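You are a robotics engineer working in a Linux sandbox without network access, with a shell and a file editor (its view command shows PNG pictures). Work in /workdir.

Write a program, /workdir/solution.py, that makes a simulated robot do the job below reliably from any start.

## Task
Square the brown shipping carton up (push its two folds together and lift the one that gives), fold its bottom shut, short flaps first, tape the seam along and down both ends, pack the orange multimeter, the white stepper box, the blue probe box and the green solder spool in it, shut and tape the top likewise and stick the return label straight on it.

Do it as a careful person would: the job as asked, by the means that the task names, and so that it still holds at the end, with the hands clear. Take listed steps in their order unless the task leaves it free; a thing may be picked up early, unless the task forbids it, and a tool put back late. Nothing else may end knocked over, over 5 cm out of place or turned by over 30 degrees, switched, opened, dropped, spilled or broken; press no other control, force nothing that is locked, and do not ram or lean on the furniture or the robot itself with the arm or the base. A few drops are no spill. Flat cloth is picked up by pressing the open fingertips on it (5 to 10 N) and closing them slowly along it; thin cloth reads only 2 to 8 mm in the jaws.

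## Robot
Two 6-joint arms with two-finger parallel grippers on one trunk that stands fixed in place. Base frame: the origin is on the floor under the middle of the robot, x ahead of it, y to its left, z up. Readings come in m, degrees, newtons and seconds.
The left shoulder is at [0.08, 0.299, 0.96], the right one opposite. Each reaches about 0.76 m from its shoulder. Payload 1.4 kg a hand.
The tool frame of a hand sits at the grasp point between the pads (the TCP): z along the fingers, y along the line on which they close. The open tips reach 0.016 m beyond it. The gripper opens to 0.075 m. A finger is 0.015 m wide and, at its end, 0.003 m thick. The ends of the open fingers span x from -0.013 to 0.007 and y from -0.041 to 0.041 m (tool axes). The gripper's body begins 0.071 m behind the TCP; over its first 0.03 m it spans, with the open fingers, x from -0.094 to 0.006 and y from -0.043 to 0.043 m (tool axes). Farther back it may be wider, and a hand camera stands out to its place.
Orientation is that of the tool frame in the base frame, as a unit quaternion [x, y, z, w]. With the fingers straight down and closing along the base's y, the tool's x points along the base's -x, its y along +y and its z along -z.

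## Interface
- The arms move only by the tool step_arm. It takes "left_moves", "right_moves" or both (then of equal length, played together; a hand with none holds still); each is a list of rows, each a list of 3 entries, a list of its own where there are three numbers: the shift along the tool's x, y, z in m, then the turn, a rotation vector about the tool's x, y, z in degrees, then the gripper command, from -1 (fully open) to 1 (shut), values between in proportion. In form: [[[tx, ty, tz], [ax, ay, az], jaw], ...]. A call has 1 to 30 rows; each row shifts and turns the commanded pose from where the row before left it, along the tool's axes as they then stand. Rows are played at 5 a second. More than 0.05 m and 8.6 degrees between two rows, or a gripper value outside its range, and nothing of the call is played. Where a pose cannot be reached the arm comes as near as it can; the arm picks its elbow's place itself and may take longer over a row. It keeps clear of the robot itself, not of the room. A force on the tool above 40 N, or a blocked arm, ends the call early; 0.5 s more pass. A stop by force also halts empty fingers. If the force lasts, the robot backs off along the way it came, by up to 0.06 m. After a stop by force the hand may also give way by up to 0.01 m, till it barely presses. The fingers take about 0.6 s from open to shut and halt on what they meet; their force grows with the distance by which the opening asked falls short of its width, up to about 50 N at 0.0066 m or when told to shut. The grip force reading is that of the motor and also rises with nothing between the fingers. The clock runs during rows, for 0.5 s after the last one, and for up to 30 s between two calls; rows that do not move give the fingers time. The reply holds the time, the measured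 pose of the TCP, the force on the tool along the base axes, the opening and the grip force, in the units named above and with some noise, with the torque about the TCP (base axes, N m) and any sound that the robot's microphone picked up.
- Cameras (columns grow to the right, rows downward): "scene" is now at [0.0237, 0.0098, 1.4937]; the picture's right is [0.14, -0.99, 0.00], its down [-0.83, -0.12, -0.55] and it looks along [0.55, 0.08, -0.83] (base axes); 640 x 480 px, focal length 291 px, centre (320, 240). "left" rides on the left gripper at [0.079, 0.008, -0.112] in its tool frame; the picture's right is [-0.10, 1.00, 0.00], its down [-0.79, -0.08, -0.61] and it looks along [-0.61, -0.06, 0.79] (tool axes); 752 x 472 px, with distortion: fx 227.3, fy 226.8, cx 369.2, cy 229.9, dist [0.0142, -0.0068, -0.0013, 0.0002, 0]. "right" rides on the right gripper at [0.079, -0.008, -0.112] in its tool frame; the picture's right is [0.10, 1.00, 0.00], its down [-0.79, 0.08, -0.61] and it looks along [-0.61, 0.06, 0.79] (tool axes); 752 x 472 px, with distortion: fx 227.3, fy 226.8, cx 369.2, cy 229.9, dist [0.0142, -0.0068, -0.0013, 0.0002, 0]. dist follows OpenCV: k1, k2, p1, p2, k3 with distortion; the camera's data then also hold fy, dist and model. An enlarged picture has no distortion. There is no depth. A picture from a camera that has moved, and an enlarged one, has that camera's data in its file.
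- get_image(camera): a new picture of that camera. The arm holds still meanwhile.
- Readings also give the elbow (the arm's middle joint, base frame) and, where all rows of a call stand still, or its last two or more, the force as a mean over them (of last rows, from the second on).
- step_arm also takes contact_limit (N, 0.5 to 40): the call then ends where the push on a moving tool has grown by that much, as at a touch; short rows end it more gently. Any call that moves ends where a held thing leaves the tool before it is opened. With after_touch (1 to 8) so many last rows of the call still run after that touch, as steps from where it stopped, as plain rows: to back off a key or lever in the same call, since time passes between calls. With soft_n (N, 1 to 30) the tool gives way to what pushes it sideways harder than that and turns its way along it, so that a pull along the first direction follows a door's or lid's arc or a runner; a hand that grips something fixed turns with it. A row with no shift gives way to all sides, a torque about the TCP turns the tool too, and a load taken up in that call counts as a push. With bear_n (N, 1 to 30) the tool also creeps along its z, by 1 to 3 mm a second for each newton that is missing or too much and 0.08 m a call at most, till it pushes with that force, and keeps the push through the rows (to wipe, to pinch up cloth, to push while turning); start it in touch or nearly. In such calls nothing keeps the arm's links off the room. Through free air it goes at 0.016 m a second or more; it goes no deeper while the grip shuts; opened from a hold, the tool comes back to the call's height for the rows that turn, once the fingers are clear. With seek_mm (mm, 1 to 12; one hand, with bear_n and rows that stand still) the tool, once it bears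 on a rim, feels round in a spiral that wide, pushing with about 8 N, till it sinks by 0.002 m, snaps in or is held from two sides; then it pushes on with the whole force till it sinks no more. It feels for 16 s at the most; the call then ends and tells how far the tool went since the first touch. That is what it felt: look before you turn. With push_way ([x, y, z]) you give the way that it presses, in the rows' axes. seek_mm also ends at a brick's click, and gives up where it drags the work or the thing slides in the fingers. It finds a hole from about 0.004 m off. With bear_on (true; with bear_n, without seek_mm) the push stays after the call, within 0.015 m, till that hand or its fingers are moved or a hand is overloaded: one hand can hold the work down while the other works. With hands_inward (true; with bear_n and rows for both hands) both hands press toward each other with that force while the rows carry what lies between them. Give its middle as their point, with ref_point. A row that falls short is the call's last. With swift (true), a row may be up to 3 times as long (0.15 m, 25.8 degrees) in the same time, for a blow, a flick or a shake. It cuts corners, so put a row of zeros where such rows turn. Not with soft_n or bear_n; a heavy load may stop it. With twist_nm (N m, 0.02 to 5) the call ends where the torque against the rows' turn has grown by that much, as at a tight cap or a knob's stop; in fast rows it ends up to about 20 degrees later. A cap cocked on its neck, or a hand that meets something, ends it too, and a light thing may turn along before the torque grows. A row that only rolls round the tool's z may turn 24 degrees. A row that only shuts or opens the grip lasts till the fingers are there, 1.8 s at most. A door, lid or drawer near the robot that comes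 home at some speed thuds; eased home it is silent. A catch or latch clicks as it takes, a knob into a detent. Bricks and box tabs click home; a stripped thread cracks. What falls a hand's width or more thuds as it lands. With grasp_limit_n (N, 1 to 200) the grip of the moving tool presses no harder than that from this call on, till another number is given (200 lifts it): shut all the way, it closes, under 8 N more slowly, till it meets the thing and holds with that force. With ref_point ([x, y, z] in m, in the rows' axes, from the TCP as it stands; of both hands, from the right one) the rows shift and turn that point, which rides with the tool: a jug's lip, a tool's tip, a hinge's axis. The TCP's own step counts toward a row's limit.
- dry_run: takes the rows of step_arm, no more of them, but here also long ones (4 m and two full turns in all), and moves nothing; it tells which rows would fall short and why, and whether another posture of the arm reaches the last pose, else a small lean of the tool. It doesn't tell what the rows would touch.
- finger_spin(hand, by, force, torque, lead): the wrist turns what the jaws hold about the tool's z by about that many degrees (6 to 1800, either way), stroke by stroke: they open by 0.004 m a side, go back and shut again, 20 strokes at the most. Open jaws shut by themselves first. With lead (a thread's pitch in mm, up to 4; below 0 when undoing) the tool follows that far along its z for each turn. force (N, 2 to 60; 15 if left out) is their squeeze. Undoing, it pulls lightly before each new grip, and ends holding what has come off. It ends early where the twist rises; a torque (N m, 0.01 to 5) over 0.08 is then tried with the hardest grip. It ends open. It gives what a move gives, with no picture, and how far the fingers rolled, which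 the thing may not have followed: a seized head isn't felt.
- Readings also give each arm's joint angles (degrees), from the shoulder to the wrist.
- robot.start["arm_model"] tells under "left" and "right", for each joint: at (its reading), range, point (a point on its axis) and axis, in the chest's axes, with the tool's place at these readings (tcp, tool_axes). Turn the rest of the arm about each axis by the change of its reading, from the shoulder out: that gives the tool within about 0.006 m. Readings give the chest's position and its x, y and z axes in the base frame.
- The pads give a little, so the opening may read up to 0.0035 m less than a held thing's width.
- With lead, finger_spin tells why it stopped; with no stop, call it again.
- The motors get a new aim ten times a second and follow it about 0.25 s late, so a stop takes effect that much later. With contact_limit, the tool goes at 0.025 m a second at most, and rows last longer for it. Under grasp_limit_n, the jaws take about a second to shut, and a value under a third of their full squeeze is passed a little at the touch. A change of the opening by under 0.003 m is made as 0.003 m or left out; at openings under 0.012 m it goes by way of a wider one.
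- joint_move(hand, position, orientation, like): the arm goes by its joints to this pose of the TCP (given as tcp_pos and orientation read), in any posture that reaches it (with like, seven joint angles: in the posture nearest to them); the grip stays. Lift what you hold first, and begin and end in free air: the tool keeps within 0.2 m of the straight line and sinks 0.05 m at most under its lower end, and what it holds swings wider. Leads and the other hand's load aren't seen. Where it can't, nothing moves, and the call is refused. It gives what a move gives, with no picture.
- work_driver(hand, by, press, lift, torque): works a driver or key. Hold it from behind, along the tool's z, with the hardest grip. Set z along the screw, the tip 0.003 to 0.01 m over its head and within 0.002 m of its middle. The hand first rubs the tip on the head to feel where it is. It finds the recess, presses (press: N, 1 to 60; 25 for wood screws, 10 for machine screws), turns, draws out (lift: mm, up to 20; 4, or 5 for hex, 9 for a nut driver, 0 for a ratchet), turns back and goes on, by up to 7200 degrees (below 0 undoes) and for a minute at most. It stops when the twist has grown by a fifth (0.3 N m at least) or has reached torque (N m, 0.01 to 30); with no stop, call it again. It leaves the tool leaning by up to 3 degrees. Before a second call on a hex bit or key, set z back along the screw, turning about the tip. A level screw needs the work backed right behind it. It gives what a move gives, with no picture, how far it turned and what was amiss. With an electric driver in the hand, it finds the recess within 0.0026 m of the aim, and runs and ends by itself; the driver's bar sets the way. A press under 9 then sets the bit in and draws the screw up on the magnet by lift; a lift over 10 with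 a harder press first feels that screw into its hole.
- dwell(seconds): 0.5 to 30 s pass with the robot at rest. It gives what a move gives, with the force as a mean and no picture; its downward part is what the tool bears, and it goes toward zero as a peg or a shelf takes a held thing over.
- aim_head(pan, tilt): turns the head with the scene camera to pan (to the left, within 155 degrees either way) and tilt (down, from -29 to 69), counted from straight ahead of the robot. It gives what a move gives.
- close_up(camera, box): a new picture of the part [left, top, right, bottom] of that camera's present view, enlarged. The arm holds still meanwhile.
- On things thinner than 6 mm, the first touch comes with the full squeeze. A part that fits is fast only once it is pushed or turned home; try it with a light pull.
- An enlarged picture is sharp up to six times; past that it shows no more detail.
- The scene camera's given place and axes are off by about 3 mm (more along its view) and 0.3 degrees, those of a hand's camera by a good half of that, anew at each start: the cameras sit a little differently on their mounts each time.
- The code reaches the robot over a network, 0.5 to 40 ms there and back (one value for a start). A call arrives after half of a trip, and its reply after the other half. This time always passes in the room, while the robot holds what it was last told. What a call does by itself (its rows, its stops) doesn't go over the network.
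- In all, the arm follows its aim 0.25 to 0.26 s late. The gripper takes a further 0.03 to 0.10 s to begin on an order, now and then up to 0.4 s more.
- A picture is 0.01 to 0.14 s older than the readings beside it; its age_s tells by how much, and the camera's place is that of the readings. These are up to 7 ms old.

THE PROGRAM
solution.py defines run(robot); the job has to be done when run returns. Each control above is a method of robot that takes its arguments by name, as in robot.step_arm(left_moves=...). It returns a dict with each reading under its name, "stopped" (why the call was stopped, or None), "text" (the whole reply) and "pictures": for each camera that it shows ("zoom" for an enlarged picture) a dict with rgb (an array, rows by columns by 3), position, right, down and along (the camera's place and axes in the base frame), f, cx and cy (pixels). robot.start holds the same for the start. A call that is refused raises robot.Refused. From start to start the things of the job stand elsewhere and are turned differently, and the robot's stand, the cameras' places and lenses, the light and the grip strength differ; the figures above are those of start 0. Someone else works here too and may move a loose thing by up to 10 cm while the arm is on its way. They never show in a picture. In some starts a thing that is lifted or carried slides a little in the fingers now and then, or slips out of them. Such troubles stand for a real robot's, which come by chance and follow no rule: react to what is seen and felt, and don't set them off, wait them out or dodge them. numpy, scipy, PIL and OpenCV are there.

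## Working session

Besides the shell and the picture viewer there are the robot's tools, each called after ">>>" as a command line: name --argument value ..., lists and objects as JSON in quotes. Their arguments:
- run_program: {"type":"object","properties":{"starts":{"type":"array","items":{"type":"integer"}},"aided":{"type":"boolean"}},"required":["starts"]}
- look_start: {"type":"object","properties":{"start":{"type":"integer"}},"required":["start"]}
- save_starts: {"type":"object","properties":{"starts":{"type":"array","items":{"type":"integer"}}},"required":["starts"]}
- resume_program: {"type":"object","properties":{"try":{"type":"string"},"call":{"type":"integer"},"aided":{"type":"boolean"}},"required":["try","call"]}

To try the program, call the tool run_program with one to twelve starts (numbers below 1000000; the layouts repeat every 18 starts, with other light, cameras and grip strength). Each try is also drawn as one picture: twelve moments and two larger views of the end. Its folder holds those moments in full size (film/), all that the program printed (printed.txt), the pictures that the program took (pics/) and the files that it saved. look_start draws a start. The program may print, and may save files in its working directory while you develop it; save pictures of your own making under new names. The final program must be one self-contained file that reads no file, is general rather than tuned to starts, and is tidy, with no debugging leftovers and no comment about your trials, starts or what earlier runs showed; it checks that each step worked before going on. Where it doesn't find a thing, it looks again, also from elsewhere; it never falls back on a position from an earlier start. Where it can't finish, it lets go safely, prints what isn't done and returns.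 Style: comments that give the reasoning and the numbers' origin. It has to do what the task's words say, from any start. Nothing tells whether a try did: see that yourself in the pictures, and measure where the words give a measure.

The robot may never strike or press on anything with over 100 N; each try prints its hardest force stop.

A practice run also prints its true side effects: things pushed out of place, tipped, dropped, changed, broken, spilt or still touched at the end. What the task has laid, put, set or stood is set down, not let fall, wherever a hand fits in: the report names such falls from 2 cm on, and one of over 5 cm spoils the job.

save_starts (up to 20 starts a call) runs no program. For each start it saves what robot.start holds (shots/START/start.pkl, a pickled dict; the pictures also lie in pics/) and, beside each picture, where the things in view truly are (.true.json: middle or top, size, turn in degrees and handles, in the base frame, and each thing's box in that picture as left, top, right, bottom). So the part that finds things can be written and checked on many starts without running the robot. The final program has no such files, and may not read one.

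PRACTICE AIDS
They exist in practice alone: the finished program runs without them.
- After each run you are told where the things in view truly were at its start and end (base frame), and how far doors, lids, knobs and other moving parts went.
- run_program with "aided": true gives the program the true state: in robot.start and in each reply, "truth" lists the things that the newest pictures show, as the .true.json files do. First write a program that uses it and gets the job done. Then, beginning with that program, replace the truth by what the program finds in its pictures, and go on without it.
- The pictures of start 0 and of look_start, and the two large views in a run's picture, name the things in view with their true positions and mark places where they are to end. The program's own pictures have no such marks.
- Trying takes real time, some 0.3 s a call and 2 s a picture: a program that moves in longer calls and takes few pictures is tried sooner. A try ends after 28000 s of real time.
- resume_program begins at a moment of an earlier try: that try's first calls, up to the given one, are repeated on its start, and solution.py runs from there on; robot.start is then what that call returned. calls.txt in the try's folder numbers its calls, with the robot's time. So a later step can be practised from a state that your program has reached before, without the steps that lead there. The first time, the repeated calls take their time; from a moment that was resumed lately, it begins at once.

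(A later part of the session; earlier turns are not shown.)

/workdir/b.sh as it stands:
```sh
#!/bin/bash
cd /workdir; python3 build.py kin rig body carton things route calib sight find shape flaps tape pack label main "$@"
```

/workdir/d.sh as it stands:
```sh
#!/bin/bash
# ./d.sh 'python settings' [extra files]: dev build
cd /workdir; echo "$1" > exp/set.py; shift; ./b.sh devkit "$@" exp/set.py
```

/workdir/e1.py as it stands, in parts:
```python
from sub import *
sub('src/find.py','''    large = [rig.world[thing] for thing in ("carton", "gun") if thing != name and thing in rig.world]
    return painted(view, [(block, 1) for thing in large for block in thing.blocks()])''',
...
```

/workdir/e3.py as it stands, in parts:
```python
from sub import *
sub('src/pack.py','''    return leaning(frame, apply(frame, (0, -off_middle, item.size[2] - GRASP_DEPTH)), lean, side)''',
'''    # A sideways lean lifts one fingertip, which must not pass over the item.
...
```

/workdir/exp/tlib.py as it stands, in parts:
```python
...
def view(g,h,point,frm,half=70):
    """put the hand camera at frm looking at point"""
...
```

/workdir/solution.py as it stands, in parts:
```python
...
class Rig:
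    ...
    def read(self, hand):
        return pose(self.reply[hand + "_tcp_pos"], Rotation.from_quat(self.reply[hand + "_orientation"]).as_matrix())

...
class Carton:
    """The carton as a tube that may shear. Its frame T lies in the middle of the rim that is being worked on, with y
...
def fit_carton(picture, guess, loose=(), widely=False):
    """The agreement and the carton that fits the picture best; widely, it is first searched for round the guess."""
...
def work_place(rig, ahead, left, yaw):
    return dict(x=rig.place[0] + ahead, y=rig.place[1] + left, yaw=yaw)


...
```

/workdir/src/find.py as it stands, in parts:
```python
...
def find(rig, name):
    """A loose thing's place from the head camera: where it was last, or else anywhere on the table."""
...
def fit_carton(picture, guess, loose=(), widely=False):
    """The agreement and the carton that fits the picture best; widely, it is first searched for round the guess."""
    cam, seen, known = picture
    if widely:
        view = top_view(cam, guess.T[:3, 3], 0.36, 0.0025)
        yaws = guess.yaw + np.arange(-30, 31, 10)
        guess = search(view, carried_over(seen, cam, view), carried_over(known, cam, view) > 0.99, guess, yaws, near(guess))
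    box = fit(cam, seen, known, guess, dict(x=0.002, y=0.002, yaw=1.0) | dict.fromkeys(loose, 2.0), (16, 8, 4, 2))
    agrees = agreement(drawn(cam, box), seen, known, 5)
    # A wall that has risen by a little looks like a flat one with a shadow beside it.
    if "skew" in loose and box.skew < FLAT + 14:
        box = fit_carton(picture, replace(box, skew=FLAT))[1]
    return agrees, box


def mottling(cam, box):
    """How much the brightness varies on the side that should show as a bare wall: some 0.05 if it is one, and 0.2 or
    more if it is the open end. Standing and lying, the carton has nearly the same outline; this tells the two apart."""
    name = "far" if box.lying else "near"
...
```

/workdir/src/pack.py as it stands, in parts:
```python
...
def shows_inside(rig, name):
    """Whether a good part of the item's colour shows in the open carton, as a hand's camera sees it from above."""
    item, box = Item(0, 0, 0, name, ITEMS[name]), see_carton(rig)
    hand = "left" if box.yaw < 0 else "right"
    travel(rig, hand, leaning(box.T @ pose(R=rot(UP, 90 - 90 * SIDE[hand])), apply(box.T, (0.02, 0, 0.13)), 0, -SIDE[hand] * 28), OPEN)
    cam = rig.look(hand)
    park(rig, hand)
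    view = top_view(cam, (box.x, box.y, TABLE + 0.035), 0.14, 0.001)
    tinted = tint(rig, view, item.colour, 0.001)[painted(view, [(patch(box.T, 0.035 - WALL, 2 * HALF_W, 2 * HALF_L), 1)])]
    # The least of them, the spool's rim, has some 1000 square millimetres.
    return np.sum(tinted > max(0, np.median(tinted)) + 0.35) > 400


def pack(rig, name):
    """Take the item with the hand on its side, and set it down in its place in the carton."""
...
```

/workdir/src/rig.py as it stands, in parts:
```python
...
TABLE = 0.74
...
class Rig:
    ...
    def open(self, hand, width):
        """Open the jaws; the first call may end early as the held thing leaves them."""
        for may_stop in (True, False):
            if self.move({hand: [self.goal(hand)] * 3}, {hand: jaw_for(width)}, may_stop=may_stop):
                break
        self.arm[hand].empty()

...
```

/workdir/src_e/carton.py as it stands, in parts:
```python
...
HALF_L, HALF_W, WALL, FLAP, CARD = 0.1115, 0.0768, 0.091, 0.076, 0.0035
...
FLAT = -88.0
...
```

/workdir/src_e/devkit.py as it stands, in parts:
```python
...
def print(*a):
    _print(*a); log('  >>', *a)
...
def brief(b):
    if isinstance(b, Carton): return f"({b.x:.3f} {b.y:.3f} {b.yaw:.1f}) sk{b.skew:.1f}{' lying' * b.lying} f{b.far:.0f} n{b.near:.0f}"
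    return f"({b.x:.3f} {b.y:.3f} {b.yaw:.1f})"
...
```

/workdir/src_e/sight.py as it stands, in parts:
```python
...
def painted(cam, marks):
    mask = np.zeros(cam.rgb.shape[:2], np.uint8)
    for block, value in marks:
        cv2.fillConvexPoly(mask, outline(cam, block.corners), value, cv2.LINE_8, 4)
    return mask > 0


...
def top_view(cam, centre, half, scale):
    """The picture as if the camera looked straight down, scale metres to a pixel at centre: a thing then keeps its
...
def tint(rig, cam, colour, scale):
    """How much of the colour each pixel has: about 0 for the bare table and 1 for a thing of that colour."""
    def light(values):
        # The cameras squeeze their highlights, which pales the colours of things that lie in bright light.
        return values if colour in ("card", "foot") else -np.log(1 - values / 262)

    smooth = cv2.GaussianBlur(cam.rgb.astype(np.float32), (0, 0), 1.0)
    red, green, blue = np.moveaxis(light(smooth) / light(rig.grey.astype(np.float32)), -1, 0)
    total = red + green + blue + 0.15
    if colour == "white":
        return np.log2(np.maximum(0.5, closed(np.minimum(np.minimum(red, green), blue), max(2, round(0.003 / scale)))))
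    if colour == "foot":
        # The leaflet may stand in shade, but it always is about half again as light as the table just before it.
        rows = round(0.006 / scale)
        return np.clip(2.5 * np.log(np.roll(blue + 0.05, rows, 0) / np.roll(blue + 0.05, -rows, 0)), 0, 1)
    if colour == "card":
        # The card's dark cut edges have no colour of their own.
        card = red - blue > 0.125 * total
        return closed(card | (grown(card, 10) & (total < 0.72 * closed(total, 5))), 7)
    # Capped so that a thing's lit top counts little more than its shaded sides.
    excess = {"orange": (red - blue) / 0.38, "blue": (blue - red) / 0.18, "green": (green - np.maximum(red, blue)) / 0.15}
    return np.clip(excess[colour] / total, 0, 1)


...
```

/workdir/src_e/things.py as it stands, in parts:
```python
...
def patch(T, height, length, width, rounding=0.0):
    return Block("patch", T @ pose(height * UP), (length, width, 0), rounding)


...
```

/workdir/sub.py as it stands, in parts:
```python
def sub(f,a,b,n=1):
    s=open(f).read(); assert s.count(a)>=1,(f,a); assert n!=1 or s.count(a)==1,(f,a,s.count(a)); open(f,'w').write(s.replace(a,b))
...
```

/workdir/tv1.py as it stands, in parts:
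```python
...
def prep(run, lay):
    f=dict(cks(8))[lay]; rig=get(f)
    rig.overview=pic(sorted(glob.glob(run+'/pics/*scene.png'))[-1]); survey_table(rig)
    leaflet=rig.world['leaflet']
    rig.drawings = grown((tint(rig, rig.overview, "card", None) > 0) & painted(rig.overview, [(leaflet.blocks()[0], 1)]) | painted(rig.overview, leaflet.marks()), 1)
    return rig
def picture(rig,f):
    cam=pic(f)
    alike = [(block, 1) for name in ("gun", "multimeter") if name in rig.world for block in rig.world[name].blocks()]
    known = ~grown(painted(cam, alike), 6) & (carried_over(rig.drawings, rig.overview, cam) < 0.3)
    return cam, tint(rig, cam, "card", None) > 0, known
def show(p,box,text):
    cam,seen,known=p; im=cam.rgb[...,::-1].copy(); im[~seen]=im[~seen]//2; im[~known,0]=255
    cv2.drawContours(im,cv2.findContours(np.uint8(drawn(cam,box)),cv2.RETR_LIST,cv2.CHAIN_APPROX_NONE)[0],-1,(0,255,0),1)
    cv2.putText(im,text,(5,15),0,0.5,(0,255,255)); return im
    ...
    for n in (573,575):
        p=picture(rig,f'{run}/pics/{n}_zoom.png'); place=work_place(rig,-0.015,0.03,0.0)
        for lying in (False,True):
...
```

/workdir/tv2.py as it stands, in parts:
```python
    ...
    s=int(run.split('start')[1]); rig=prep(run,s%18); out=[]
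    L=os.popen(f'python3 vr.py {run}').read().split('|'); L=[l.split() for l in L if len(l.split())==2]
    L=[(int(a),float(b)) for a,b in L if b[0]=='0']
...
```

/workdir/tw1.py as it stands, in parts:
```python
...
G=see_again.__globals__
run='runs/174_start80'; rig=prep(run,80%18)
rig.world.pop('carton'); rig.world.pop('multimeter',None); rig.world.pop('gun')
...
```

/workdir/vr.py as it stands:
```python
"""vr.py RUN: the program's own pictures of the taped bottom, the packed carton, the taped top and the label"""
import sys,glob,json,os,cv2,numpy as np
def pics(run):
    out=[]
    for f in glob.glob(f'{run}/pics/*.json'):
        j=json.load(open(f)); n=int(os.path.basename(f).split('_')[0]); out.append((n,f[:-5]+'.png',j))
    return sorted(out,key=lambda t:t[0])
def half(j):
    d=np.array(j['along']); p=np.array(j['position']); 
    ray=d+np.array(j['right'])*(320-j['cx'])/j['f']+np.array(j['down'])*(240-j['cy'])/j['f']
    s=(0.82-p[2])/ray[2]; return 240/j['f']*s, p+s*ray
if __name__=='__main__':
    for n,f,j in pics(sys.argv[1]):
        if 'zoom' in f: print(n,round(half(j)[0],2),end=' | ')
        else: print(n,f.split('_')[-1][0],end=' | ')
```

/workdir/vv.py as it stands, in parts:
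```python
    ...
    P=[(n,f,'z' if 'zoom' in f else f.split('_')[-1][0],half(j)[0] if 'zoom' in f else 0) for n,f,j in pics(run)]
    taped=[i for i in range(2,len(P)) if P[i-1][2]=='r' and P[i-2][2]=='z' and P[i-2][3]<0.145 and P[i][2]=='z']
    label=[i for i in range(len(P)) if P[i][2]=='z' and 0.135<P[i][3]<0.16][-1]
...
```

View /workdir/pics/m.png

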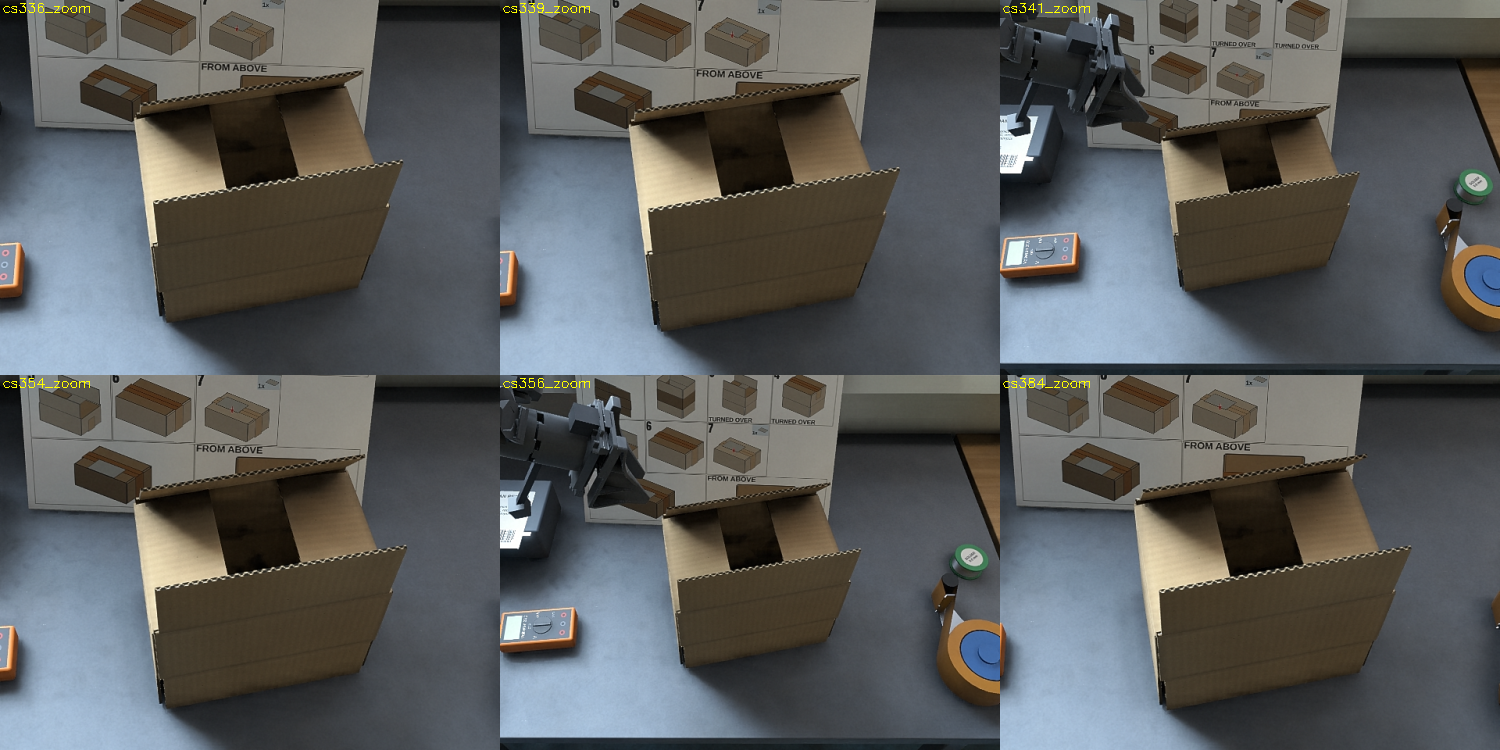

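```bash
cd /workdir && sed -n '/^def lies_shut/,$p' src/flaps.py; ./d.sh 'FROM, UNTIL, TRIES, VERBOSE = None, 10, 5, False'; cat > tw3.py <<'EOF'
from tv1 import *
import re
for run in ['runs/177_start83','runs/177_start84','runs/177_start87','runs/177_start88','runs/174_start82','runs/174_start79','runs/174_start80']:
    s=int(run.split('start')[1]); rig=prep(run,s%18)
    for k in ('gun','multimeter'): rig.world.pop(k,None)
    out=os.popen('python3 vr.py '+run).read(); P=[p.split() for p in out.split('|') if p.split()]
    i=[i for i in range(len(P)-4) if int(P[i][0])>290 and [p[1] for p in P[i:i+4]]==['0.2','0.2','0.28','0.2'] or [p[1] for p in P[i:i+4]]==['0.21','0.21','0.29','0.21'] and int(P[i][0])>290]
    if not i: print(s,'?'); continue
    n=P[i[0]+3][0]; p=picture(rig,f'{run}/pics/{n}_zoom.png')
    g=Carton(**work_place(rig,-0.015,-0.01,10.0),far=35,left=85,right=85)
    g=fit_carton(p,g,('skew',),True)[1]; a,b=fit_carton(p,g,('far',))
    print(s,n,round(a,2),brief(b),[round(fit_carton(p,replace(b,far=f))[0],2) for f in (0,10,20,30,40)])
EOF
timeout 60 python3 tw3.py; cp old/plain_f.py solution.py
```

```text
def lies_shut(rig, name):
    """Whether this long flap covers the gap between the short ones, where the carton's inside would look several
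    times darker than the card beside it. If a hand hides the gap, nothing speaks against it."""
    box = rig.world["carton"]
    cam = look_at(rig, box.T[:3, 3], 0.12)
    free = in_view(rig, cam)
    gap, card = [cam.rgb[free & painted(cam, [(patch(box.T @ pose(0.036 * OUT[name] + y * LEFT), 0, 0.04, 0.03), 1)]), 0]
                 for y in (-0.012, -0.075)]
    return min(len(gap), len(card)) < 200 or np.median(gap) > 0.45 * np.median(card)


INNER_TIP = vec(0, -0.039, 0.016)


def far_finger(box, angle, off=0.004):
    """The open left hand's inner fingertip on the far flap; it keeps 0.02 m from the edge until the push is straight down."""
    reach = np.interp(angle, (60, 75, 90), (0.056, 0.058, 0.062))
    return leaning(box.T, box.on_flap("far", angle, reach, off, 0.035), 46, np.interp(angle, (0, 90), (10, 25)), 0, INNER_TIP)


def near_finger(box, angle, off=0.005):
    return leaning(box.T, box.on_flap("near", angle, np.interp(angle, (0, 45, 90), (0.051, 0.058, 0.054)), off), -12, -45, -90)


def lay_far_flap(rig):
    """Push the far flap right down with the left hand, which stands ready at it, and keep it there."""
    rig.arm["left"].push_at = INNER_TIP
    push_flap(rig, "left", "far", far_finger, (45, 55), (1.5, 2.5))
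    # The flap may wedge on the edges of the short ones here. A finger that went on would slide down to the hinge and
    # shove the carton, so it stays and pushes harder until the flap follows.
    normal = rig.world["carton"].flap("far", 65)[:3, :3] @ OUT["far"]
    for force in (4, 6, 8, 10, 12, 14):
        push_flap(rig, "left", "far", far_finger, (65, 65), (force, force))
        if rig.miss("left") @ normal < 0.007:
            break
    else:
        raise Failed("the far flap is stuck")
    push_flap(rig, "left", "far", far_finger, (75, 90, 90), (4, 6, 6))
    # The outer finger comes up against the far wall, to take the push on the near flap.
    rig.press({"left": -10 * UP}, 2, jaws={"left": jaw_for(0.064)})
    need(abs(rig.miss("left")[2]) < 0.01 and np.linalg.norm(rig.miss("left")) < 0.025, "the far flap has not gone down")
    note(rig, far=90.0, left=90.0, right=90.0)


def shut_long_flaps(rig):
    """Turn the carton so that the seam suits the tape gun, and crease both long flaps flat."""
    # A far flap that was held down has sprung back by now. The near flap is seen edge-on at the taping place, so its
    # angle is taken from what has been done to it.
    note(rig, far=min(rig.world["carton"].far, 45.0))
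    box = see_carton(rig, "far")
    upright = box.near < 20
    if upright:
        pinch(rig, "right", lambda box: leaning(box.flap("near", box.near), box.on_flap("near", box.near, 0.035), -7, 0, 180), (0, 0, 0.06))
        box = slide(rig, "right", taping_place(rig))
    else:
        bring_back(rig, 0.025)
    # The near flap jams on the short ones unless the far flap holds them right down.
    come_to_flap(rig, "left", far_finger, min(box.far, 40) - 5, MAX_OPENING)
    lay_far_flap(rig)
    if upright:
        let_go(rig, "right", 0.07 * UP)
    bent = min(box.near, 40)
    come_to_flap(rig, "right", near_finger, max(0, bent - 5), 0.0)
    need(lies_shut(rig, "far"), "the far flap has sprung back")
    # A crease keeps 0.6 of its bend past 20 degrees.
    for angles in ((0, 7, 15), (22, 30), (45, 60), (75, 90, 90)):
        if angles[-1] > bent:
            push_flap(rig, "right", "near", near_finger, np.maximum(angles, bent - 5))
            note(rig, near=max(bent, 0.6 * (angles[-1] - 20)))
    box = note(rig, far=50.0)
    rig.move({"right": [near_finger(box, a) for a in (70, 50, 40)] + [near_finger(box, 40, 0.04)]}, speed=0.01, push={"right": NO_PUSH})
    rig.move({"left": shifted(rig.goal("left"), box.way(0.02, 0, 0.08))}, speed=0.01, push={"left": NO_PUSH}, may_stop=True)
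    park(rig, *HANDS)
    need(see_carton(rig, "far", "near").near > 30, "the near flap has not stayed bent")
83 336 0.92 (0.445 -0.046 11.1) sk-1.4 f-46 n0 [0.91, 0.91, 0.93, 0.89, 0.87]
84 341 0.95 (0.432 -0.031 11.3) sk-2.4 f33 n0 [0.68, 0.7, 0.76, 0.91, 0.76]
87 340 0.9 (0.455 -0.038 11.1) sk-1.1 f30 n0 [0.64, 0.66, 0.76, 0.89, 0.64]
88 330 0.97 (0.439 -0.049 11.4) sk-1.8 f31 n0 [0.75, 0.75, 0.81, 0.97, 0.77]
82 324 0.97 (0.462 -0.038 12.0) sk-2.5 f32 n0 [0.76, 0.76, 0.86, 0.96, 0.72]
79 328 0.99 (0.440 -0.038 11.6) sk-1.4 f32 n0 [0.8, 0.77, 0.83, 0.97, 0.84]
80 326 0.98 (0.443 -0.031 10.4) sk-1.4 f32 n0 [0.71, 0.72, 0.76, 0.97, 0.7]
```

```bash
cd /workdir && cat > e4.py <<'EOF'
from sub import *
sub('src/find.py','''        box = fit_carton(picture, replace(box, skew=FLAT))[1]
    return agrees, box''','''        box = fit_carton(picture, replace(box, skew=FLAT))[1]
    # Against the leaflet's drawings the far flap's edge does not show. Where it does, a wrong angle costs 0.15 or more.
    if "far" in loose and abs(box.far - guess.far) > 12:
        as_expected = fit_carton(picture, guess, [name for name in loose if name != "far"])
        if as_expected[0] > agrees - 0.08:
            return as_expected
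    return agrees, box''')
sub('src/sight.py','''    excess = {"orange": (red - blue) / 0.38, "blue": (blue - red) / 0.18, "green": (green - np.maximum(red, blue)) / 0.15}''',
'''    excess = {"orange": (red - blue) / 0.38, "red": (red - green) / 0.3,
              "blue": (blue - red) / 0.18, "green": (green - np.maximum(red, blue)) / 0.15}''')
sub('src/pack.py','''    tinted = tint(rig, view, item.colour, 0.001)[painted(view, [(patch(box.T, 0.035 - WALL, 2 * HALF_W, 2 * HALF_L), 1)])]
''','''    # In its own shade the card is nearly as orange as the multimeter, but only half as red.
    colour = "red" if item.colour == "orange" else item.colour
    tinted = tint(rig, view, colour, 0.001)[painted(view, [(patch(box.T, 0.035 - WALL, 2 * HALF_W, 2 * HALF_L), 1)])]
''')
EOF
python3 e4.py; grep -n '"far"' src/*.py | grep see_carton; ./d.sh 'FROM, UNTIL, TRIES, VERBOSE = None, 10, 5, False'; (timeout 60 python3 tw3.py > /tmp/a0 2>&1 &) ; cat > tw4.py <<'EOF'
from tv1 import *
run='runs/177_start85'; rig=prep(run,85%18); ims=[]
box=Carton(0.460,-0.011,37,under=90)
for n in (697,764):
    cam=pic(f'{run}/pics/{n}_right.png'); view=top_view(cam,(box.x,box.y,TABLE+0.035),0.14,0.001)
    m=painted(view,[(patch(box.T,0.035-WALL,2*HALF_W,2*HALF_L),1)])
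    for c in ('orange','red'):
        T=tint(rig,view,c,0.001); t=T[m]; med=np.median(t); print(n,c,round(med,2),[int(np.sum(t>med+d)) for d in (0.2,0.25,0.3,0.35)])
    im=view.rgb[...,::-1].astype(np.uint8).copy(); im[m&(T>med+0.35)]=(0,255,0); im[~m]//=2; ims.append(im)
cv2.imwrite('pics/m.png',np.hstack(ims))
EOF
python3 tw4.py; sleep 9; cat /tmp/a0
```

```text
src/flaps.py:98:    need(see_carton(rig, "far").far > 20, "the far flap has not stayed bent")
src/flaps.py:150:    box = see_carton(rig, "far")
src/flaps.py:174:    need(see_carton(rig, "far", "near").near > 30, "the near flap has not stayed bent")
src/shape.py:403:    see_carton(rig, "far", "near")
src/tape.py:231:        box = see_carton(rig, "far", "near")
697 orange 0.68 [2807, 2357, 2102, 0]
697 red 0.48 [2917, 2689, 2485, 2257]
764 orange 0.67 [2658, 2134, 1890, 0]
764 red 0.48 [2755, 2517, 2287, 2015]
```

View /workdir/pics/m.png

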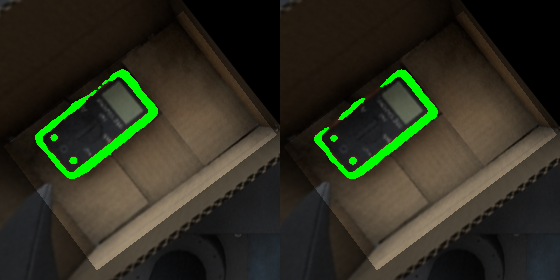

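```bash
cd /workdir && sleep 5; cat /tmp/a0; sed -i 's/# In its own shade the card is nearly as orange as the multimeter, but only half as red./# The card is two thirds as orange as the multimeter, too much to tell them apart, but only half as red./' src/pack.py && ./b.sh && cp solution.py old/plain_g.py && python3 -c "
import runpy; g=runpy.run_path('solution.py'); print('run' in g, 'trial' in g)"; awk 'length>140' solution.py | wc -l; diff old/plain_f.py solution.py | grep -c '^[<>]'; grep -n -i "start [0-9]\|trial\|debug\|earlier run" solution.py
```

```text
83 336 0.87 (0.446 -0.046 10.3) sk-1.4 f35 n0 [0.91, 0.9, 0.93, 0.89, 0.88]
84 341 0.95 (0.432 -0.031 11.3) sk-2.4 f33 n0 [0.68, 0.7, 0.76, 0.91, 0.76]
87 340 0.9 (0.455 -0.038 11.1) sk-1.1 f30 n0 [0.64, 0.66, 0.76, 0.89, 0.64]
88 330 0.97 (0.439 -0.049 11.4) sk-1.8 f31 n0 [0.75, 0.75, 0.81, 0.97, 0.77]
82 324 0.97 (0.462 -0.038 12.0) sk-2.5 f32 n0 [0.76, 0.76, 0.86, 0.96, 0.72]
79 328 0.99 (0.440 -0.038 11.6) sk-1.4 f32 n0 [0.8, 0.77, 0.83, 0.97, 0.84]
80 326 0.98 (0.443 -0.031 10.4) sk-1.4 f32 n0 [0.71, 0.72, 0.76, 0.97, 0.7]
True False
0
12
```

>>> run_program --starts '[89,90,91,92,93,94]'

```text
start 89: the program ran to its end; ended at 2225 s after 1026 calls; force stops 0; side effects: none; picture: runs/178_start89/film.png
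truly, at the start (base frame, m): brown shipping carton middle [0.374, 0.185, 0.742], turned -87.0 degrees; orange multimeter middle [0.343, 0.406, 0.755], turned -92.0 degrees; brown shipping carton inside top [0.335, 0.183, 0.818], turned -87.0 degrees; white stepper box middle [0.407, 0.505, 0.759], turned -20.0 degrees; blue probe box middle [0.318, 0.504, 0.752], turned 161.0 degrees; green solder spool middle [0.494, -0.331, 0.754], turned 20.0 degrees; return label middle [0.55, 0.41, 0.815], turned -88.0 degrees; brown shipping carton back bottom flap middle [0.298, 0.031, 0.751], turned to 0.0 degrees (shut 90.0, open 0.0); brown shipping carton back wall middle [0.382, 0.035, 0.751], turned to 178.0 degrees (shut 90.0, open 0.0); brown shipping carton front bottom flap middle [0.291, 0.181, 0.742], turned to 0.0 degrees (shut 90.0, open 0.0); brown shipping carton back top flap middle [0.465, 0.039, 0.751], turned to 0.0 degrees (shut 90.0, open 0.0); brown shipping carton left bottom flap middle [0.293, 0.216, 0.748], turned to 0.0 degrees (shut 90.0, open 0.0); brown shipping carton left wall middle [0.373, 0.22, 0.748], turned to 2.0 degrees (shut 90.0, open 0.0); brown shipping carton left top flap middle [0.453, 0.224, 0.748], turned to 0.0 degrees (shut 90.0, open 0.0); brown shipping carton front top flap middle [0.458, 0.189, 0.742], turned to 0.0 degrees (shut 90.0, open 0.0); label feeder middle [0.576, 0.411, 0.777], turned -88.0 degrees
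truly, at the end (base frame, m): brown shipping carton middle [0.488, 0.031, 0.787], turned -36.0 degrees; blue probe box middle [0.514, -0.036, 0.759], turned -129.0 degrees; return label middle [0.463, -0.011, 0.835], turned -126.0 degrees; digit tube middle [0.407, -0.561, 0.778], turned -65.0 degrees; digit tube middle [0.407, -0.515, 0.778], turned -104.0 degrees; white sleeve middle [0.349, 0.636, 0.762], turned 90.0 degrees; digit tube middle [0.407, -0.469, 0.778], turned -82.0 degrees; white sleeve middle [0.349, 0.662, 0.762], turned 90.0 degrees; white sleeve middle [0.349, 0.688, 0.762], turned 90.0 degrees; digit tube middle [0.459, -0.561, 0.778], turned -118.0 degrees; digit tube middle [0.459, -0.515, 0.778], turned -78.0 degrees; ball castor middle [0.394, 0.675, 0.765], turned -90.0 degrees; white sleeve middle [0.349, 0.714, 0.762], turned 90.0 degrees; digit tube middle [0.459, -0.469, 0.778], turned -95.0 degrees; tube rack middle [0.433, -0.515, 0.748], turned -90.0 degrees; lithium cell middle [0.438, 0.675, 0.759], turned -90.0 degrees
truly, parts that move: brown shipping carton back bottom flap turns from 90 (shut) to 0 (open) degrees: 0 at the start, -9.7 to 90.3 on the way, 90 at the end; brown shipping carton back wall turns from 90 (shut) to 0 (open) degrees: 178 at the start, 45 to 178 on the way, 91.1 at the end; brown shipping carton front bottom flap turns from 90 (shut) to 0 (open) degrees: 0 at the start, -9.7 to 90.3 on the way, 90 at the end; brown shipping carton back top flap turns from 90 (shut) to 0 (open) degrees: 0 at the start, -2.1 to 90.3 on the way, 89.9 at the end; brown shipping carton left bottom flap turns from 90 (shut) to 0 (open) degrees: 0 at the start, 0 to 128.6 on the way, 89.7 at the end; brown shipping carton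 left wall turns from 90 (shut) to 0 (open) degrees: 2 at the start, 2 to 135 on the way, 88.9 at the end; brown shipping carton left top flap turns from 90 (shut) to 0 (open) degrees: 0 at the start, 0 to 115.5 on the way, 89.8 at the end; brown shipping carton front top flap turns from 90 (shut) to 0 (open) degrees: 0 at the start, -7.2 to 90.3 on the way, 90.1 at the end
the label is 0.5 degrees off the seam
done

start 90: the program ran to its end; ended at 2283 s after 1008 calls; force stops 1, the hardest at 40 N; side effects: none; picture: runs/178_start90/film.png
truly, at the start (base frame, m): brown shipping carton middle [0.487, 0.125, 0.742], turned -90.0 degrees; orange multimeter middle [0.372, 0.333, 0.755], turned 164.0 degrees; brown shipping carton inside top [0.447, 0.125, 0.818], turned -90.0 degrees; white stepper box middle [0.362, 0.445, 0.759], turned -40.0 degrees; blue probe box middle [0.495, 0.316, 0.752], turned -167.0 degrees; green solder spool middle [0.492, -0.36, 0.754], turned -75.0 degrees; return label middle [0.597, 0.36, 0.815], turned -90.0 degrees; brown shipping carton back bottom flap middle [0.403, -0.025, 0.751], turned to 0.0 degrees (shut 90.0, open 0.0); white sleeve middle [0.399, 0.586, 0.762], turned 90.0 degrees; white sleeve middle [0.399, 0.612, 0.762], turned 90.0 degrees; white sleeve middle [0.399, 0.638, 0.762], turned 90.0 degrees; white sleeve middle [0.399, 0.664, 0.762], turned 90.0 degrees; ball castor middle [0.444, 0.625, 0.765], turned -90.0 degrees; red thumb nut middle [0.358, 0.734, 0.746], turned -90.0 degrees; brown shipping carton front bottom flap middle [0.403, 0.125, 0.742], turned to 0.0 degrees (shut 90.0, open 0.0); brown shipping carton left bottom flap middle [0.407, 0.16, 0.748], turned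 to 0.0 degrees (shut 90.0, open 0.0)
truly, at the end (base frame, m): blue probe box middle [0.519, -0.042, 0.759], turned 54.0 degrees; return label middle [0.461, -0.018, 0.835], turned -127.0 degrees; white sleeve middle [0.399, 0.586, 0.762], turned 90.0 degrees; white sleeve middle [0.399, 0.612, 0.762], turned 90.0 degrees; white sleeve middle [0.399, 0.638, 0.762], turned 90.0 degrees; digit tube middle [0.457, -0.565, 0.778], turned -104.0 degrees; white sleeve middle [0.399, 0.664, 0.762], turned 90.0 degrees; digit tube middle [0.457, -0.519, 0.778], turned -82.0 degrees; digit tube middle [0.457, -0.611, 0.778], turned -65.0 degrees; ball castor middle [0.444, 0.625, 0.765], turned -90.0 degrees; red thumb nut middle [0.358, 0.734, 0.746], turned -90.0 degrees; digit tube middle [0.509, -0.565, 0.778], turned -78.0 degrees; digit tube middle [0.509, -0.519, 0.778], turned -95.0 degrees; digit tube middle [0.509, -0.611, 0.778], turned -118.0 degrees; tube rack middle [0.483, -0.565, 0.748], turned -90.0 degrees; red thumb nut middle [0.409, 0.734, 0.746], turned -90.0 degrees
truly, parts that move: brown shipping carton back bottom flap turns from 90 (shut) to 0 (open) degrees: 0 at the start, -11.3 to 90.3 on the way, 90 at the end; brown shipping carton front bottom flap turns from 90 (shut) to 0 (open) degrees: 0 at the start, -8 to 90.3 on the way, 90 at the end; brown shipping carton left bottom flap turns from 90 (shut) to 0 (open) degrees: 0 at the start, 0 to 130.1 on the way, 89.7 at the end; brown shipping carton back wall turns from 90 (shut) to 0 (open) degrees: 178 at the start, 45 to 178 on the way, 92.6 at the end; brown shipping carton left wall turns from 90 (shut) to 0 (open) degrees: 2 at the start, 2 to 135 on the way, 87.4 at the end;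 brown shipping carton back top flap turns from 90 (shut) to 0 (open) degrees: 0 at the start, -3.1 to 90.3 on the way, 90 at the end; brown shipping carton left top flap turns from 90 (shut) to 0 (open) degrees: 0 at the start, 0 to 116.4 on the way, 89.8 at the end; brown shipping carton front top flap turns from 90 (shut) to 0 (open) degrees: 0 at the start, -8.8 to 90.3 on the way, 90.1 at the end
the label is 0.9 degrees off the seam
done

start 91: the program ran to its end; ended at 2332 s after 1049 calls; force stops 0; side effects: none; picture: runs/178_start91/film.png
truly, at the start (base frame, m): brown shipping carton middle [0.403, 0.024, 0.742], turned -80.0 degrees; orange multimeter middle [0.353, 0.219, 0.755], turned 94.0 degrees; brown shipping carton inside top [0.364, 0.017, 0.818], turned -80.0 degrees; white stepper box middle [0.348, 0.369, 0.759], turned 26.0 degrees; blue probe box middle [0.476, 0.38, 0.752], turned -136.0 degrees; green solder spool middle [0.486, -0.5, 0.754], turned -4.0 degrees; return label middle [0.49, 0.26, 0.815], turned -101.0 degrees; brown shipping carton back bottom flap middle [0.347, -0.138, 0.751], turned to 0.0 degrees (shut 90.0, open 0.0); brown shipping carton back wall middle [0.43, -0.123, 0.751], turned to 178.0 degrees (shut 90.0, open 0.0); brown shipping carton front bottom flap middle [0.321, 0.009, 0.742], turned to 0.0 degrees (shut 90.0, open 0.0); label feeder middle [0.516, 0.255, 0.777], turned -101.0 degrees; brown shipping carton left bottom flap middle [0.318, 0.044, 0.748], turned to 0.0 degrees (shut 90.0, open 0.0); brown shipping carton left wall middle [0.397, 0.059, 0.748], turned to 2.0 degrees (shut 90.0, open 0.0); brown shipping carton left top flap middle [0.475, 0.073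, 0.748], turned to 0.0 degrees (shut 90.0, open 0.0); brown shipping carton back top flap middle [0.512, -0.108, 0.751], turned to 0.0 degrees (shut 90.0, open 0.0); brown shipping carton front top flap middle [0.486, 0.039, 0.742], turned to 0.0 degrees (shut 90.0, open 0.0)
truly, at the end (base frame, m): blue probe box middle [0.523, -0.041, 0.759], turned 54.0 degrees; return label middle [0.469, -0.016, 0.835], turned -126.0 degrees; white sleeve middle [0.349, 0.564, 0.762], turned 90.0 degrees; white sleeve middle [0.349, 0.538, 0.762], turned 90.0 degrees; white sleeve middle [0.349, 0.512, 0.762], turned 90.0 degrees; digit tube middle [0.407, -0.619, 0.778], turned -82.0 degrees; white sleeve middle [0.349, 0.486, 0.762], turned 90.0 degrees; red thumb nut middle [0.308, 0.634, 0.746], turned -90.0 degrees; ball castor middle [0.394, 0.525, 0.765], turned -90.0 degrees; digit tube middle [0.407, -0.665, 0.778], turned -104.0 degrees; red thumb nut middle [0.359, 0.634, 0.746], turned -90.0 degrees; red thumb nut middle [0.308, 0.69, 0.746], turned -90.0 degrees; digit tube middle [0.407, -0.711, 0.778], turned -65.0 degrees; digit tube middle [0.459, -0.619, 0.778], turned -95.0 degrees; red thumb nut middle [0.359, 0.69, 0.746], turned -90.0 degrees; lithium cell middle [0.438, 0.525, 0.759], turned -90.0 degrees
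truly, parts that move: brown shipping carton back bottom flap turns from 90 (shut) to 0 (open) degrees: 0 at the start, -11.3 to 90.3 on the way, 90 at the end; brown shipping carton back wall turns from 90 (shut) to 0 (open) degrees: 178 at the start, 45 to 178 on the way, 92.5 at the end; brown shipping carton front bottom flap turns from 90 (shut) to 0 (open) degrees: 0 at the start, -4.4 to 90.3 on the way, 90 at the end; brown shipping carton left bottom flap turns from 90 (shut) to 0 (open) degrees: 0 at the start, 0 to 130.3 on the way, 89.7 at the end; brown shipping carton left wall turns from 90 (shut) to 0 (open) degrees: 2 at the start, 2 to 135 on the way, 87.5 at the end; brown shipping carton left top flap turns from 90 (shut) to 0 (open) degrees: 0 at the start, 0 to 115.9 on the way, 89.8 at the end; brown shipping carton back top flap turns from 90 (shut) to 0 (open) degrees: 0 at the start, -2.2 to 90.3 on the way, 89.9 at the end; brown shipping carton front top flap turns from 90 (shut) to 0 (open) degrees: 0 at the start, -9.4 to 90.3 on the way, 90.1 at the end
the label is 0.2 degrees off the seam
done

start 92: the program ran to its end; ended at 2282 s after 1044 calls; force stops 1, the hardest at 40 N; side effects: none; picture: runs/178_start92/film.png
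truly, at the start (base frame, m): brown shipping carton middle [0.487, 0.125, 0.742], turned -90.0 degrees; orange multimeter middle [0.402, 0.387, 0.755], turned -80.0 degrees; brown shipping carton inside top [0.447, 0.125, 0.818], turned -90.0 degrees; white stepper box middle [0.437, 0.481, 0.759], turned -81.0 degrees; blue probe box middle [0.517, 0.331, 0.752], turned -179.0 degrees; green solder spool middle [0.492, -0.36, 0.754], turned -75.0 degrees; return label middle [0.597, 0.36, 0.815], turned -90.0 degrees; brown shipping carton back bottom flap middle [0.403, -0.025, 0.751], turned to 0.0 degrees (shut 90.0, open 0.0); brown shipping carton right bottom flap middle [0.407, -0.06, 0.744], turned to -0.0 degrees (shut 90.0, open 0.0); white sleeve middle [0.399, 0.612, 0.762], turned 90.0 degrees; white sleeve middle [0.399, 0.586, 0.762], turned 90.0 degrees; white sleeve middle [0.399, 0.638, 0.762], turned 90.0 degrees; white sleeve middle [0.399, 0.664, 0.762], turned 90.0 degrees; red thumb nut middle [0.358, 0.734, 0.746], turned -90.0 degrees; ball castor middle [0.444, 0.625, 0.765], turned -90.0 degrees; brown shipping carton front bottom flap middle [0.403, 0.125, 0.742], turned to 0.0 degrees (shut 90.0, open 0.0)
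truly, at the end (base frame, m): blue probe box middle [0.514, -0.044, 0.759], turned 51.0 degrees; return label middle [0.459, -0.018, 0.835], turned -127.0 degrees; white sleeve middle [0.399, 0.586, 0.762], turned 90.0 degrees; white sleeve middle [0.399, 0.612, 0.762], turned 90.0 degrees; digit tube middle [0.457, -0.565, 0.778], turned -104.0 degrees; white sleeve middle [0.399, 0.638, 0.762], turned 90.0 degrees; digit tube middle [0.457, -0.519, 0.778], turned -82.0 degrees; digit tube middle [0.457, -0.611, 0.778], turned -65.0 degrees; white sleeve middle [0.399, 0.664, 0.762], turned 90.0 degrees; ball castor middle [0.444, 0.625, 0.765], turned -90.0 degrees; red thumb nut middle [0.358, 0.734, 0.746], turned -90.0 degrees; digit tube middle [0.509, -0.565, 0.778], turned -78.0 degrees; digit tube middle [0.509, -0.519, 0.778], turned -95.0 degrees; digit tube middle [0.509, -0.611, 0.778], turned -118.0 degrees; tube rack middle [0.483, -0.565, 0.748], turned -90.0 degrees; lithium cell middle [0.488, 0.625, 0.759], turned -90.0 degrees
truly, parts that move: brown shipping carton back bottom flap turns from 90 (shut) to 0 (open) degrees: 0 at the start, -11.9 to 90.3 on the way, 90 at the end; brown shipping carton right bottom flap turns from 90 (shut) to 0 (open) degrees: -0 at the start, -0 to 130.1 on the way, 89.7 at the end; brown shipping carton front bottom flap turns from 90 (shut) to 0 (open) degrees: 0 at the start, -15 to 90.3 on the way, 90 at the end; brown shipping carton back wall turns from 90 (shut) to 0 (open) degrees: 178 at the start, 45 to 178 on the way, 92.6 at the end; brown shipping carton left bottom flap turns from 90 (shut) to 0 (open) degrees: 0 at the start, 0 to 122.4 on the way, 89.7 at the end; brown shipping carton left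 wall turns from 90 (shut) to 0 (open) degrees: 2 at the start, 2 to 135 on the way, 87.4 at the end; brown shipping carton back top flap turns from 90 (shut) to 0 (open) degrees: 0 at the start, -2.1 to 90.3 on the way, 89.9 at the end; brown shipping carton left top flap turns from 90 (shut) to 0 (open) degrees: 0 at the start, 0 to 113.9 on the way, 89.8 at the end
the label is 0.5 degrees off the seam
done

start 93: the program ran to its end; ended at 2385 s after 1100 calls; force stops 0; side effects: none; picture: runs/178_start93/film.png
truly, at the start (base frame, m): brown shipping carton middle [0.488, -0.008, 0.742], turned -68.0 degrees; orange multimeter middle [0.455, 0.196, 0.755], turned -74.0 degrees; brown shipping carton inside top [0.451, -0.022, 0.818], turned -68.0 degrees; white stepper box middle [0.573, 0.225, 0.759], turned -19.0 degrees; blue probe box middle [0.497, 0.356, 0.752], turned -65.0 degrees; green solder spool middle [0.5, -0.49, 0.754], turned 175.0 degrees; return label middle [0.692, 0.257, 0.815], turned -61.0 degrees; white sleeve middle [0.449, 0.538, 0.762], turned 90.0 degrees; white sleeve middle [0.449, 0.564, 0.762], turned 90.0 degrees; white sleeve middle [0.449, 0.512, 0.762], turned 90.0 degrees; red thumb nut middle [0.408, 0.634, 0.746], turned -90.0 degrees; white sleeve middle [0.449, 0.486, 0.762], turned 90.0 degrees; ball castor middle [0.494, 0.525, 0.765], turned -90.0 degrees; red thumb nut middle [0.408, 0.69, 0.746], turned -90.0 degrees; red thumb nut middle [0.459, 0.634, 0.746], turned -90.0 degrees; red thumb nut middle [0.459, 0.69, 0.746], turned -90.0 degrees
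truly, at the end (base frame, m): blue probe box middle [0.543, -0.034, 0.759], turned -126.0 degrees; return label middle [0.481, -0.011, 0.835], turned -127.0 degrees; red thumb nut middle [0.408, 0.634, 0.746], turned -90.0 degrees; white sleeve middle [0.449, 0.564, 0.762], turned 90.0 degrees; white sleeve middle [0.449, 0.538, 0.762], turned 90.0 degrees; white sleeve middle [0.449, 0.512, 0.762], turned 90.0 degrees; white sleeve middle [0.449, 0.486, 0.762], turned 90.0 degrees; red thumb nut middle [0.408, 0.69, 0.746], turned -90.0 degrees; digit tube middle [0.507, -0.619, 0.778], turned -82.0 degrees; ball castor middle [0.494, 0.525, 0.765], turned -90.0 degrees; red thumb nut middle [0.459, 0.634, 0.746], turned -90.0 degrees; digit tube middle [0.507, -0.665, 0.778], turned -104.0 degrees; red thumb nut middle [0.459, 0.69, 0.746], turned -90.0 degrees; digit tube middle [0.507, -0.711, 0.778], turned -65.0 degrees; digit tube middle [0.559, -0.619, 0.778], turned -95.0 degrees; lithium cell middle [0.538, 0.525, 0.759], turned -90.0 degrees
truly, parts that move: brown shipping carton left bottom flap turns from 90 (shut) to 0 (open) degrees: 0 at the start, 0 to 127.2 on the way, 89.7 at the end; brown shipping carton front bottom flap turns from 90 (shut) to 0 (open) degrees: 0 at the start, -11.9 to 90.3 on the way, 90 at the end; brown shipping carton back bottom flap turns from 90 (shut) to 0 (open) degrees: 0 at the start, -8.8 to 90.3 on the way, 90 at the end; brown shipping carton left wall turns from 90 (shut) to 0 (open) degrees: 2 at the start, 2 to 135 on the way, 87.4 at the end; brown shipping carton back wall turns from 90 (shut) to 0 (open) degrees: 178 at the start, 45 to 178 on the way, 92.6 at the end; brown shipping carton left top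 flap turns from 90 (shut) to 0 (open) degrees: 0 at the start, 0 to 114.7 on the way, 89.7 at the end; brown shipping carton front top flap turns from 90 (shut) to 0 (open) degrees: 0 at the start, -7.9 to 90.3 on the way, 90 at the end; brown shipping carton back top flap turns from 90 (shut) to 0 (open) degrees: -0 at the start, -1.6 to 90.3 on the way, 90 at the end
could not square the carton up: the left fingertip has ridden over its fold
the label is 0.8 degrees off the seam
done

start 94: the program ran to its end; ended at 2268 s after 1019 calls; force stops 0; side effects: none; picture: runs/178_start94/film.png
truly, at the start (base frame, m): brown shipping carton middle [0.468, 0.128, 0.742], turned -78.0 degrees; orange multimeter middle [0.406, 0.39, 0.755], turned 167.0 degrees; brown shipping carton inside top [0.43, 0.12, 0.818], turned -78.0 degrees; white stepper box middle [0.376, 0.506, 0.759], turned -147.0 degrees; blue probe box middle [0.531, 0.438, 0.752], turned -86.0 degrees; green solder spool middle [0.371, -0.354, 0.754], turned -171.0 degrees; return label middle [0.637, 0.428, 0.815], turned -111.0 degrees; brown shipping carton back bottom flap middle [0.417, -0.036, 0.751], turned to 0.0 degrees (shut 90.0, open 0.0); white sleeve middle [0.399, 0.636, 0.762], turned 90.0 degrees; brown shipping carton front bottom flap middle [0.386, 0.111, 0.742], turned to 0.0 degrees (shut 90.0, open 0.0); white sleeve middle [0.399, 0.662, 0.762], turned 90.0 degrees; white sleeve middle [0.399, 0.688, 0.762], turned 90.0 degrees; brown shipping carton left bottom flap middle [0.383, 0.146, 0.748], turned to 0.0 degrees (shut 90.0, open 0.0); white sleeve middle [0.399, 0.714, 0.762], turned 90.0 degrees; ball castor middle [0.444, 0.675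, 0.765], turned -90.0 degrees; red thumb nut middle [0.358, 0.784, 0.746], turned -90.0 degrees
truly, at the end (base frame, m): brown shipping carton middle [0.493, 0.028, 0.787], turned -36.0 degrees; blue probe box middle [0.523, -0.039, 0.759], turned -128.0 degrees; return label middle [0.465, -0.016, 0.835], turned -126.0 degrees; digit tube middle [0.457, -0.561, 0.778], turned -65.0 degrees; digit tube middle [0.457, -0.515, 0.778], turned -104.0 degrees; white sleeve middle [0.399, 0.636, 0.762], turned 90.0 degrees; white sleeve middle [0.399, 0.662, 0.762], turned 90.0 degrees; digit tube middle [0.457, -0.469, 0.778], turned -82.0 degrees; white sleeve middle [0.399, 0.688, 0.762], turned 90.0 degrees; white sleeve middle [0.399, 0.714, 0.762], turned 90.0 degrees; ball castor middle [0.444, 0.675, 0.765], turned -90.0 degrees; digit tube middle [0.509, -0.561, 0.778], turned -118.0 degrees; digit tube middle [0.509, -0.515, 0.778], turned -78.0 degrees; tube rack middle [0.483, -0.515, 0.748], turned -90.0 degrees; digit tube middle [0.509, -0.469, 0.778], turned -95.0 degrees; red thumb nut middle [0.358, 0.784, 0.746], turned -90.0 degrees
truly, parts that move: brown shipping carton back bottom flap turns from 90 (shut) to 0 (open) degrees: 0 at the start, -9.5 to 90.3 on the way, 90 at the end; brown shipping carton front bottom flap turns from 90 (shut) to 0 (open) degrees: 0 at the start, -10.6 to 90.3 on the way, 90 at the end; brown shipping carton left bottom flap turns from 90 (shut) to 0 (open) degrees: 0 at the start, 0 to 126.8 on the way, 89.7 at the end; brown shipping carton back wall turns from 90 (shut) to 0 (open) degrees: 178 at the start, 45 to 178 on the way, 92.5 at the end; brown shipping carton left wall turns from 90 (shut) to 0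 (open) degrees: 2 at the start, 2 to 135 on the way, 87.5 at the end; brown shipping carton back top flap turns from 90 (shut) to 0 (open) degrees: 0 at the start, -4.3 to 90.3 on the way, 89.8 at the end; brown shipping carton left top flap turns from 90 (shut) to 0 (open) degrees: 0 at the start, 0 to 113.8 on the way, 89.8 at the end; brown shipping carton front top flap turns from 90 (shut) to 0 (open) degrees: 0 at the start, -9.2 to 90.3 on the way, 90.1 at the end
the label is 0.9 degrees off the seam
done
```

```bash
cd /workdir && python3 - <<'EOF'
s=open('vv.py').read()
s=s.replace("    label=[","    snaps=[i for i in taped if P[i][3]<0.17]; taped=snaps or taped\n    label=[",1)
open('vv.py','w').write(s)
EOF
python3 vr.py runs/177_start84 | tr '|' '\n' | awk '$1>385 && $1<500' | tr '\n' '|'
```

```text
 391 0.2 | 392 0.25 | 393 0.25 | 394 0.2 | 395 0.24 | 396 0.24 | 399 r | 404 r | 411 0.28 | 418 0.14 | 421 r | 456 0.16 | 457 r | 466 0.16 | 477 0.2 | 478 0.25 | 479 0.25 | 480 0.2 | 484 0.28 |
```

```bash
cd /workdir && cmp solution.py old/plain_g.py && echo unchanged; python3 - <<'EOF'
s=open('vv.py').read()
s=s.replace("P[i-2][3]<0.145 and P[i][2]=='z']","P[i-2][3]<0.185 and P[i][2]=='z' and P[i][3]<0.185 and P[i-2][0]-P[i-3][0]>20 and P[i-3][2]=='r']").replace("W=320","W=280")
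open('vv.py','w').write(s)
EOF
timeout 60 python3 vv.py runs/177_start86 runs/177_start87 runs/177_start88 runs/178_start89 runs/178_start90 runs/178_start91 runs/178_start92 runs/178_start93 runs/178_start94 && python3 -c "
import cv2,numpy as np
im=cv2.imread('pics/m.png'); h=im.shape[0]//9
im=np.vstack([im,np.zeros((h,im.shape[1],3),np.uint8)]); cv2.imwrite('pics/m.png',np.hstack([im[:5*h],im[5*h:]]))"
```

```text
unchanged
Traceback (most recent call last):
  File "/workdir/vv.py", line 10, in <module>
    shut=[i for i in range(taped[0],len(P)) if P[i][2]=='z' and P[i][3]<0.145]
                           ~~~~~^^^
IndexError: list index out of range
```

View /workdir/pics/m.png

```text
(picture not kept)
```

```bash
cd /workdir && python3 - <<'EOF'
import re
L=open('vv.py').read().split('\n')
for k,l in enumerate(L):
    if l.startswith('    taped=['):
        L[k]="    taped=[next(j for j in range(i,len(P)) if P[j][2]=='z' and 0.175<P[j][3]<0.215) for i in range(2,len(P)) if P[i-1][2]=='r' and P[i-2][2]=='z' and P[i-2][3]<0.145 and P[i][0]-P[i-1][0]>22]"
    if l.startswith('    snaps='): L[k]=''
open('vv.py','w').write('\n'.join(L))
EOF
timeout 60 python3 vv.py runs/177_start86 runs/177_start87 runs/177_start88 runs/178_start89 runs/178_start90 runs/178_start91 runs/178_start92 runs/178_start93 runs/178_start94 && python3 -c "
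import cv2,numpy as np
im=cv2.imread('pics/m.png'); h=im.shape[0]//9
im=np.vstack([im,np.zeros((h,im.shape[1],3),np.uint8)]); cv2.imwrite('pics/m.png',np.hstack([im[:5*h],im[5*h:]]))"
```

```text
(no output)
```

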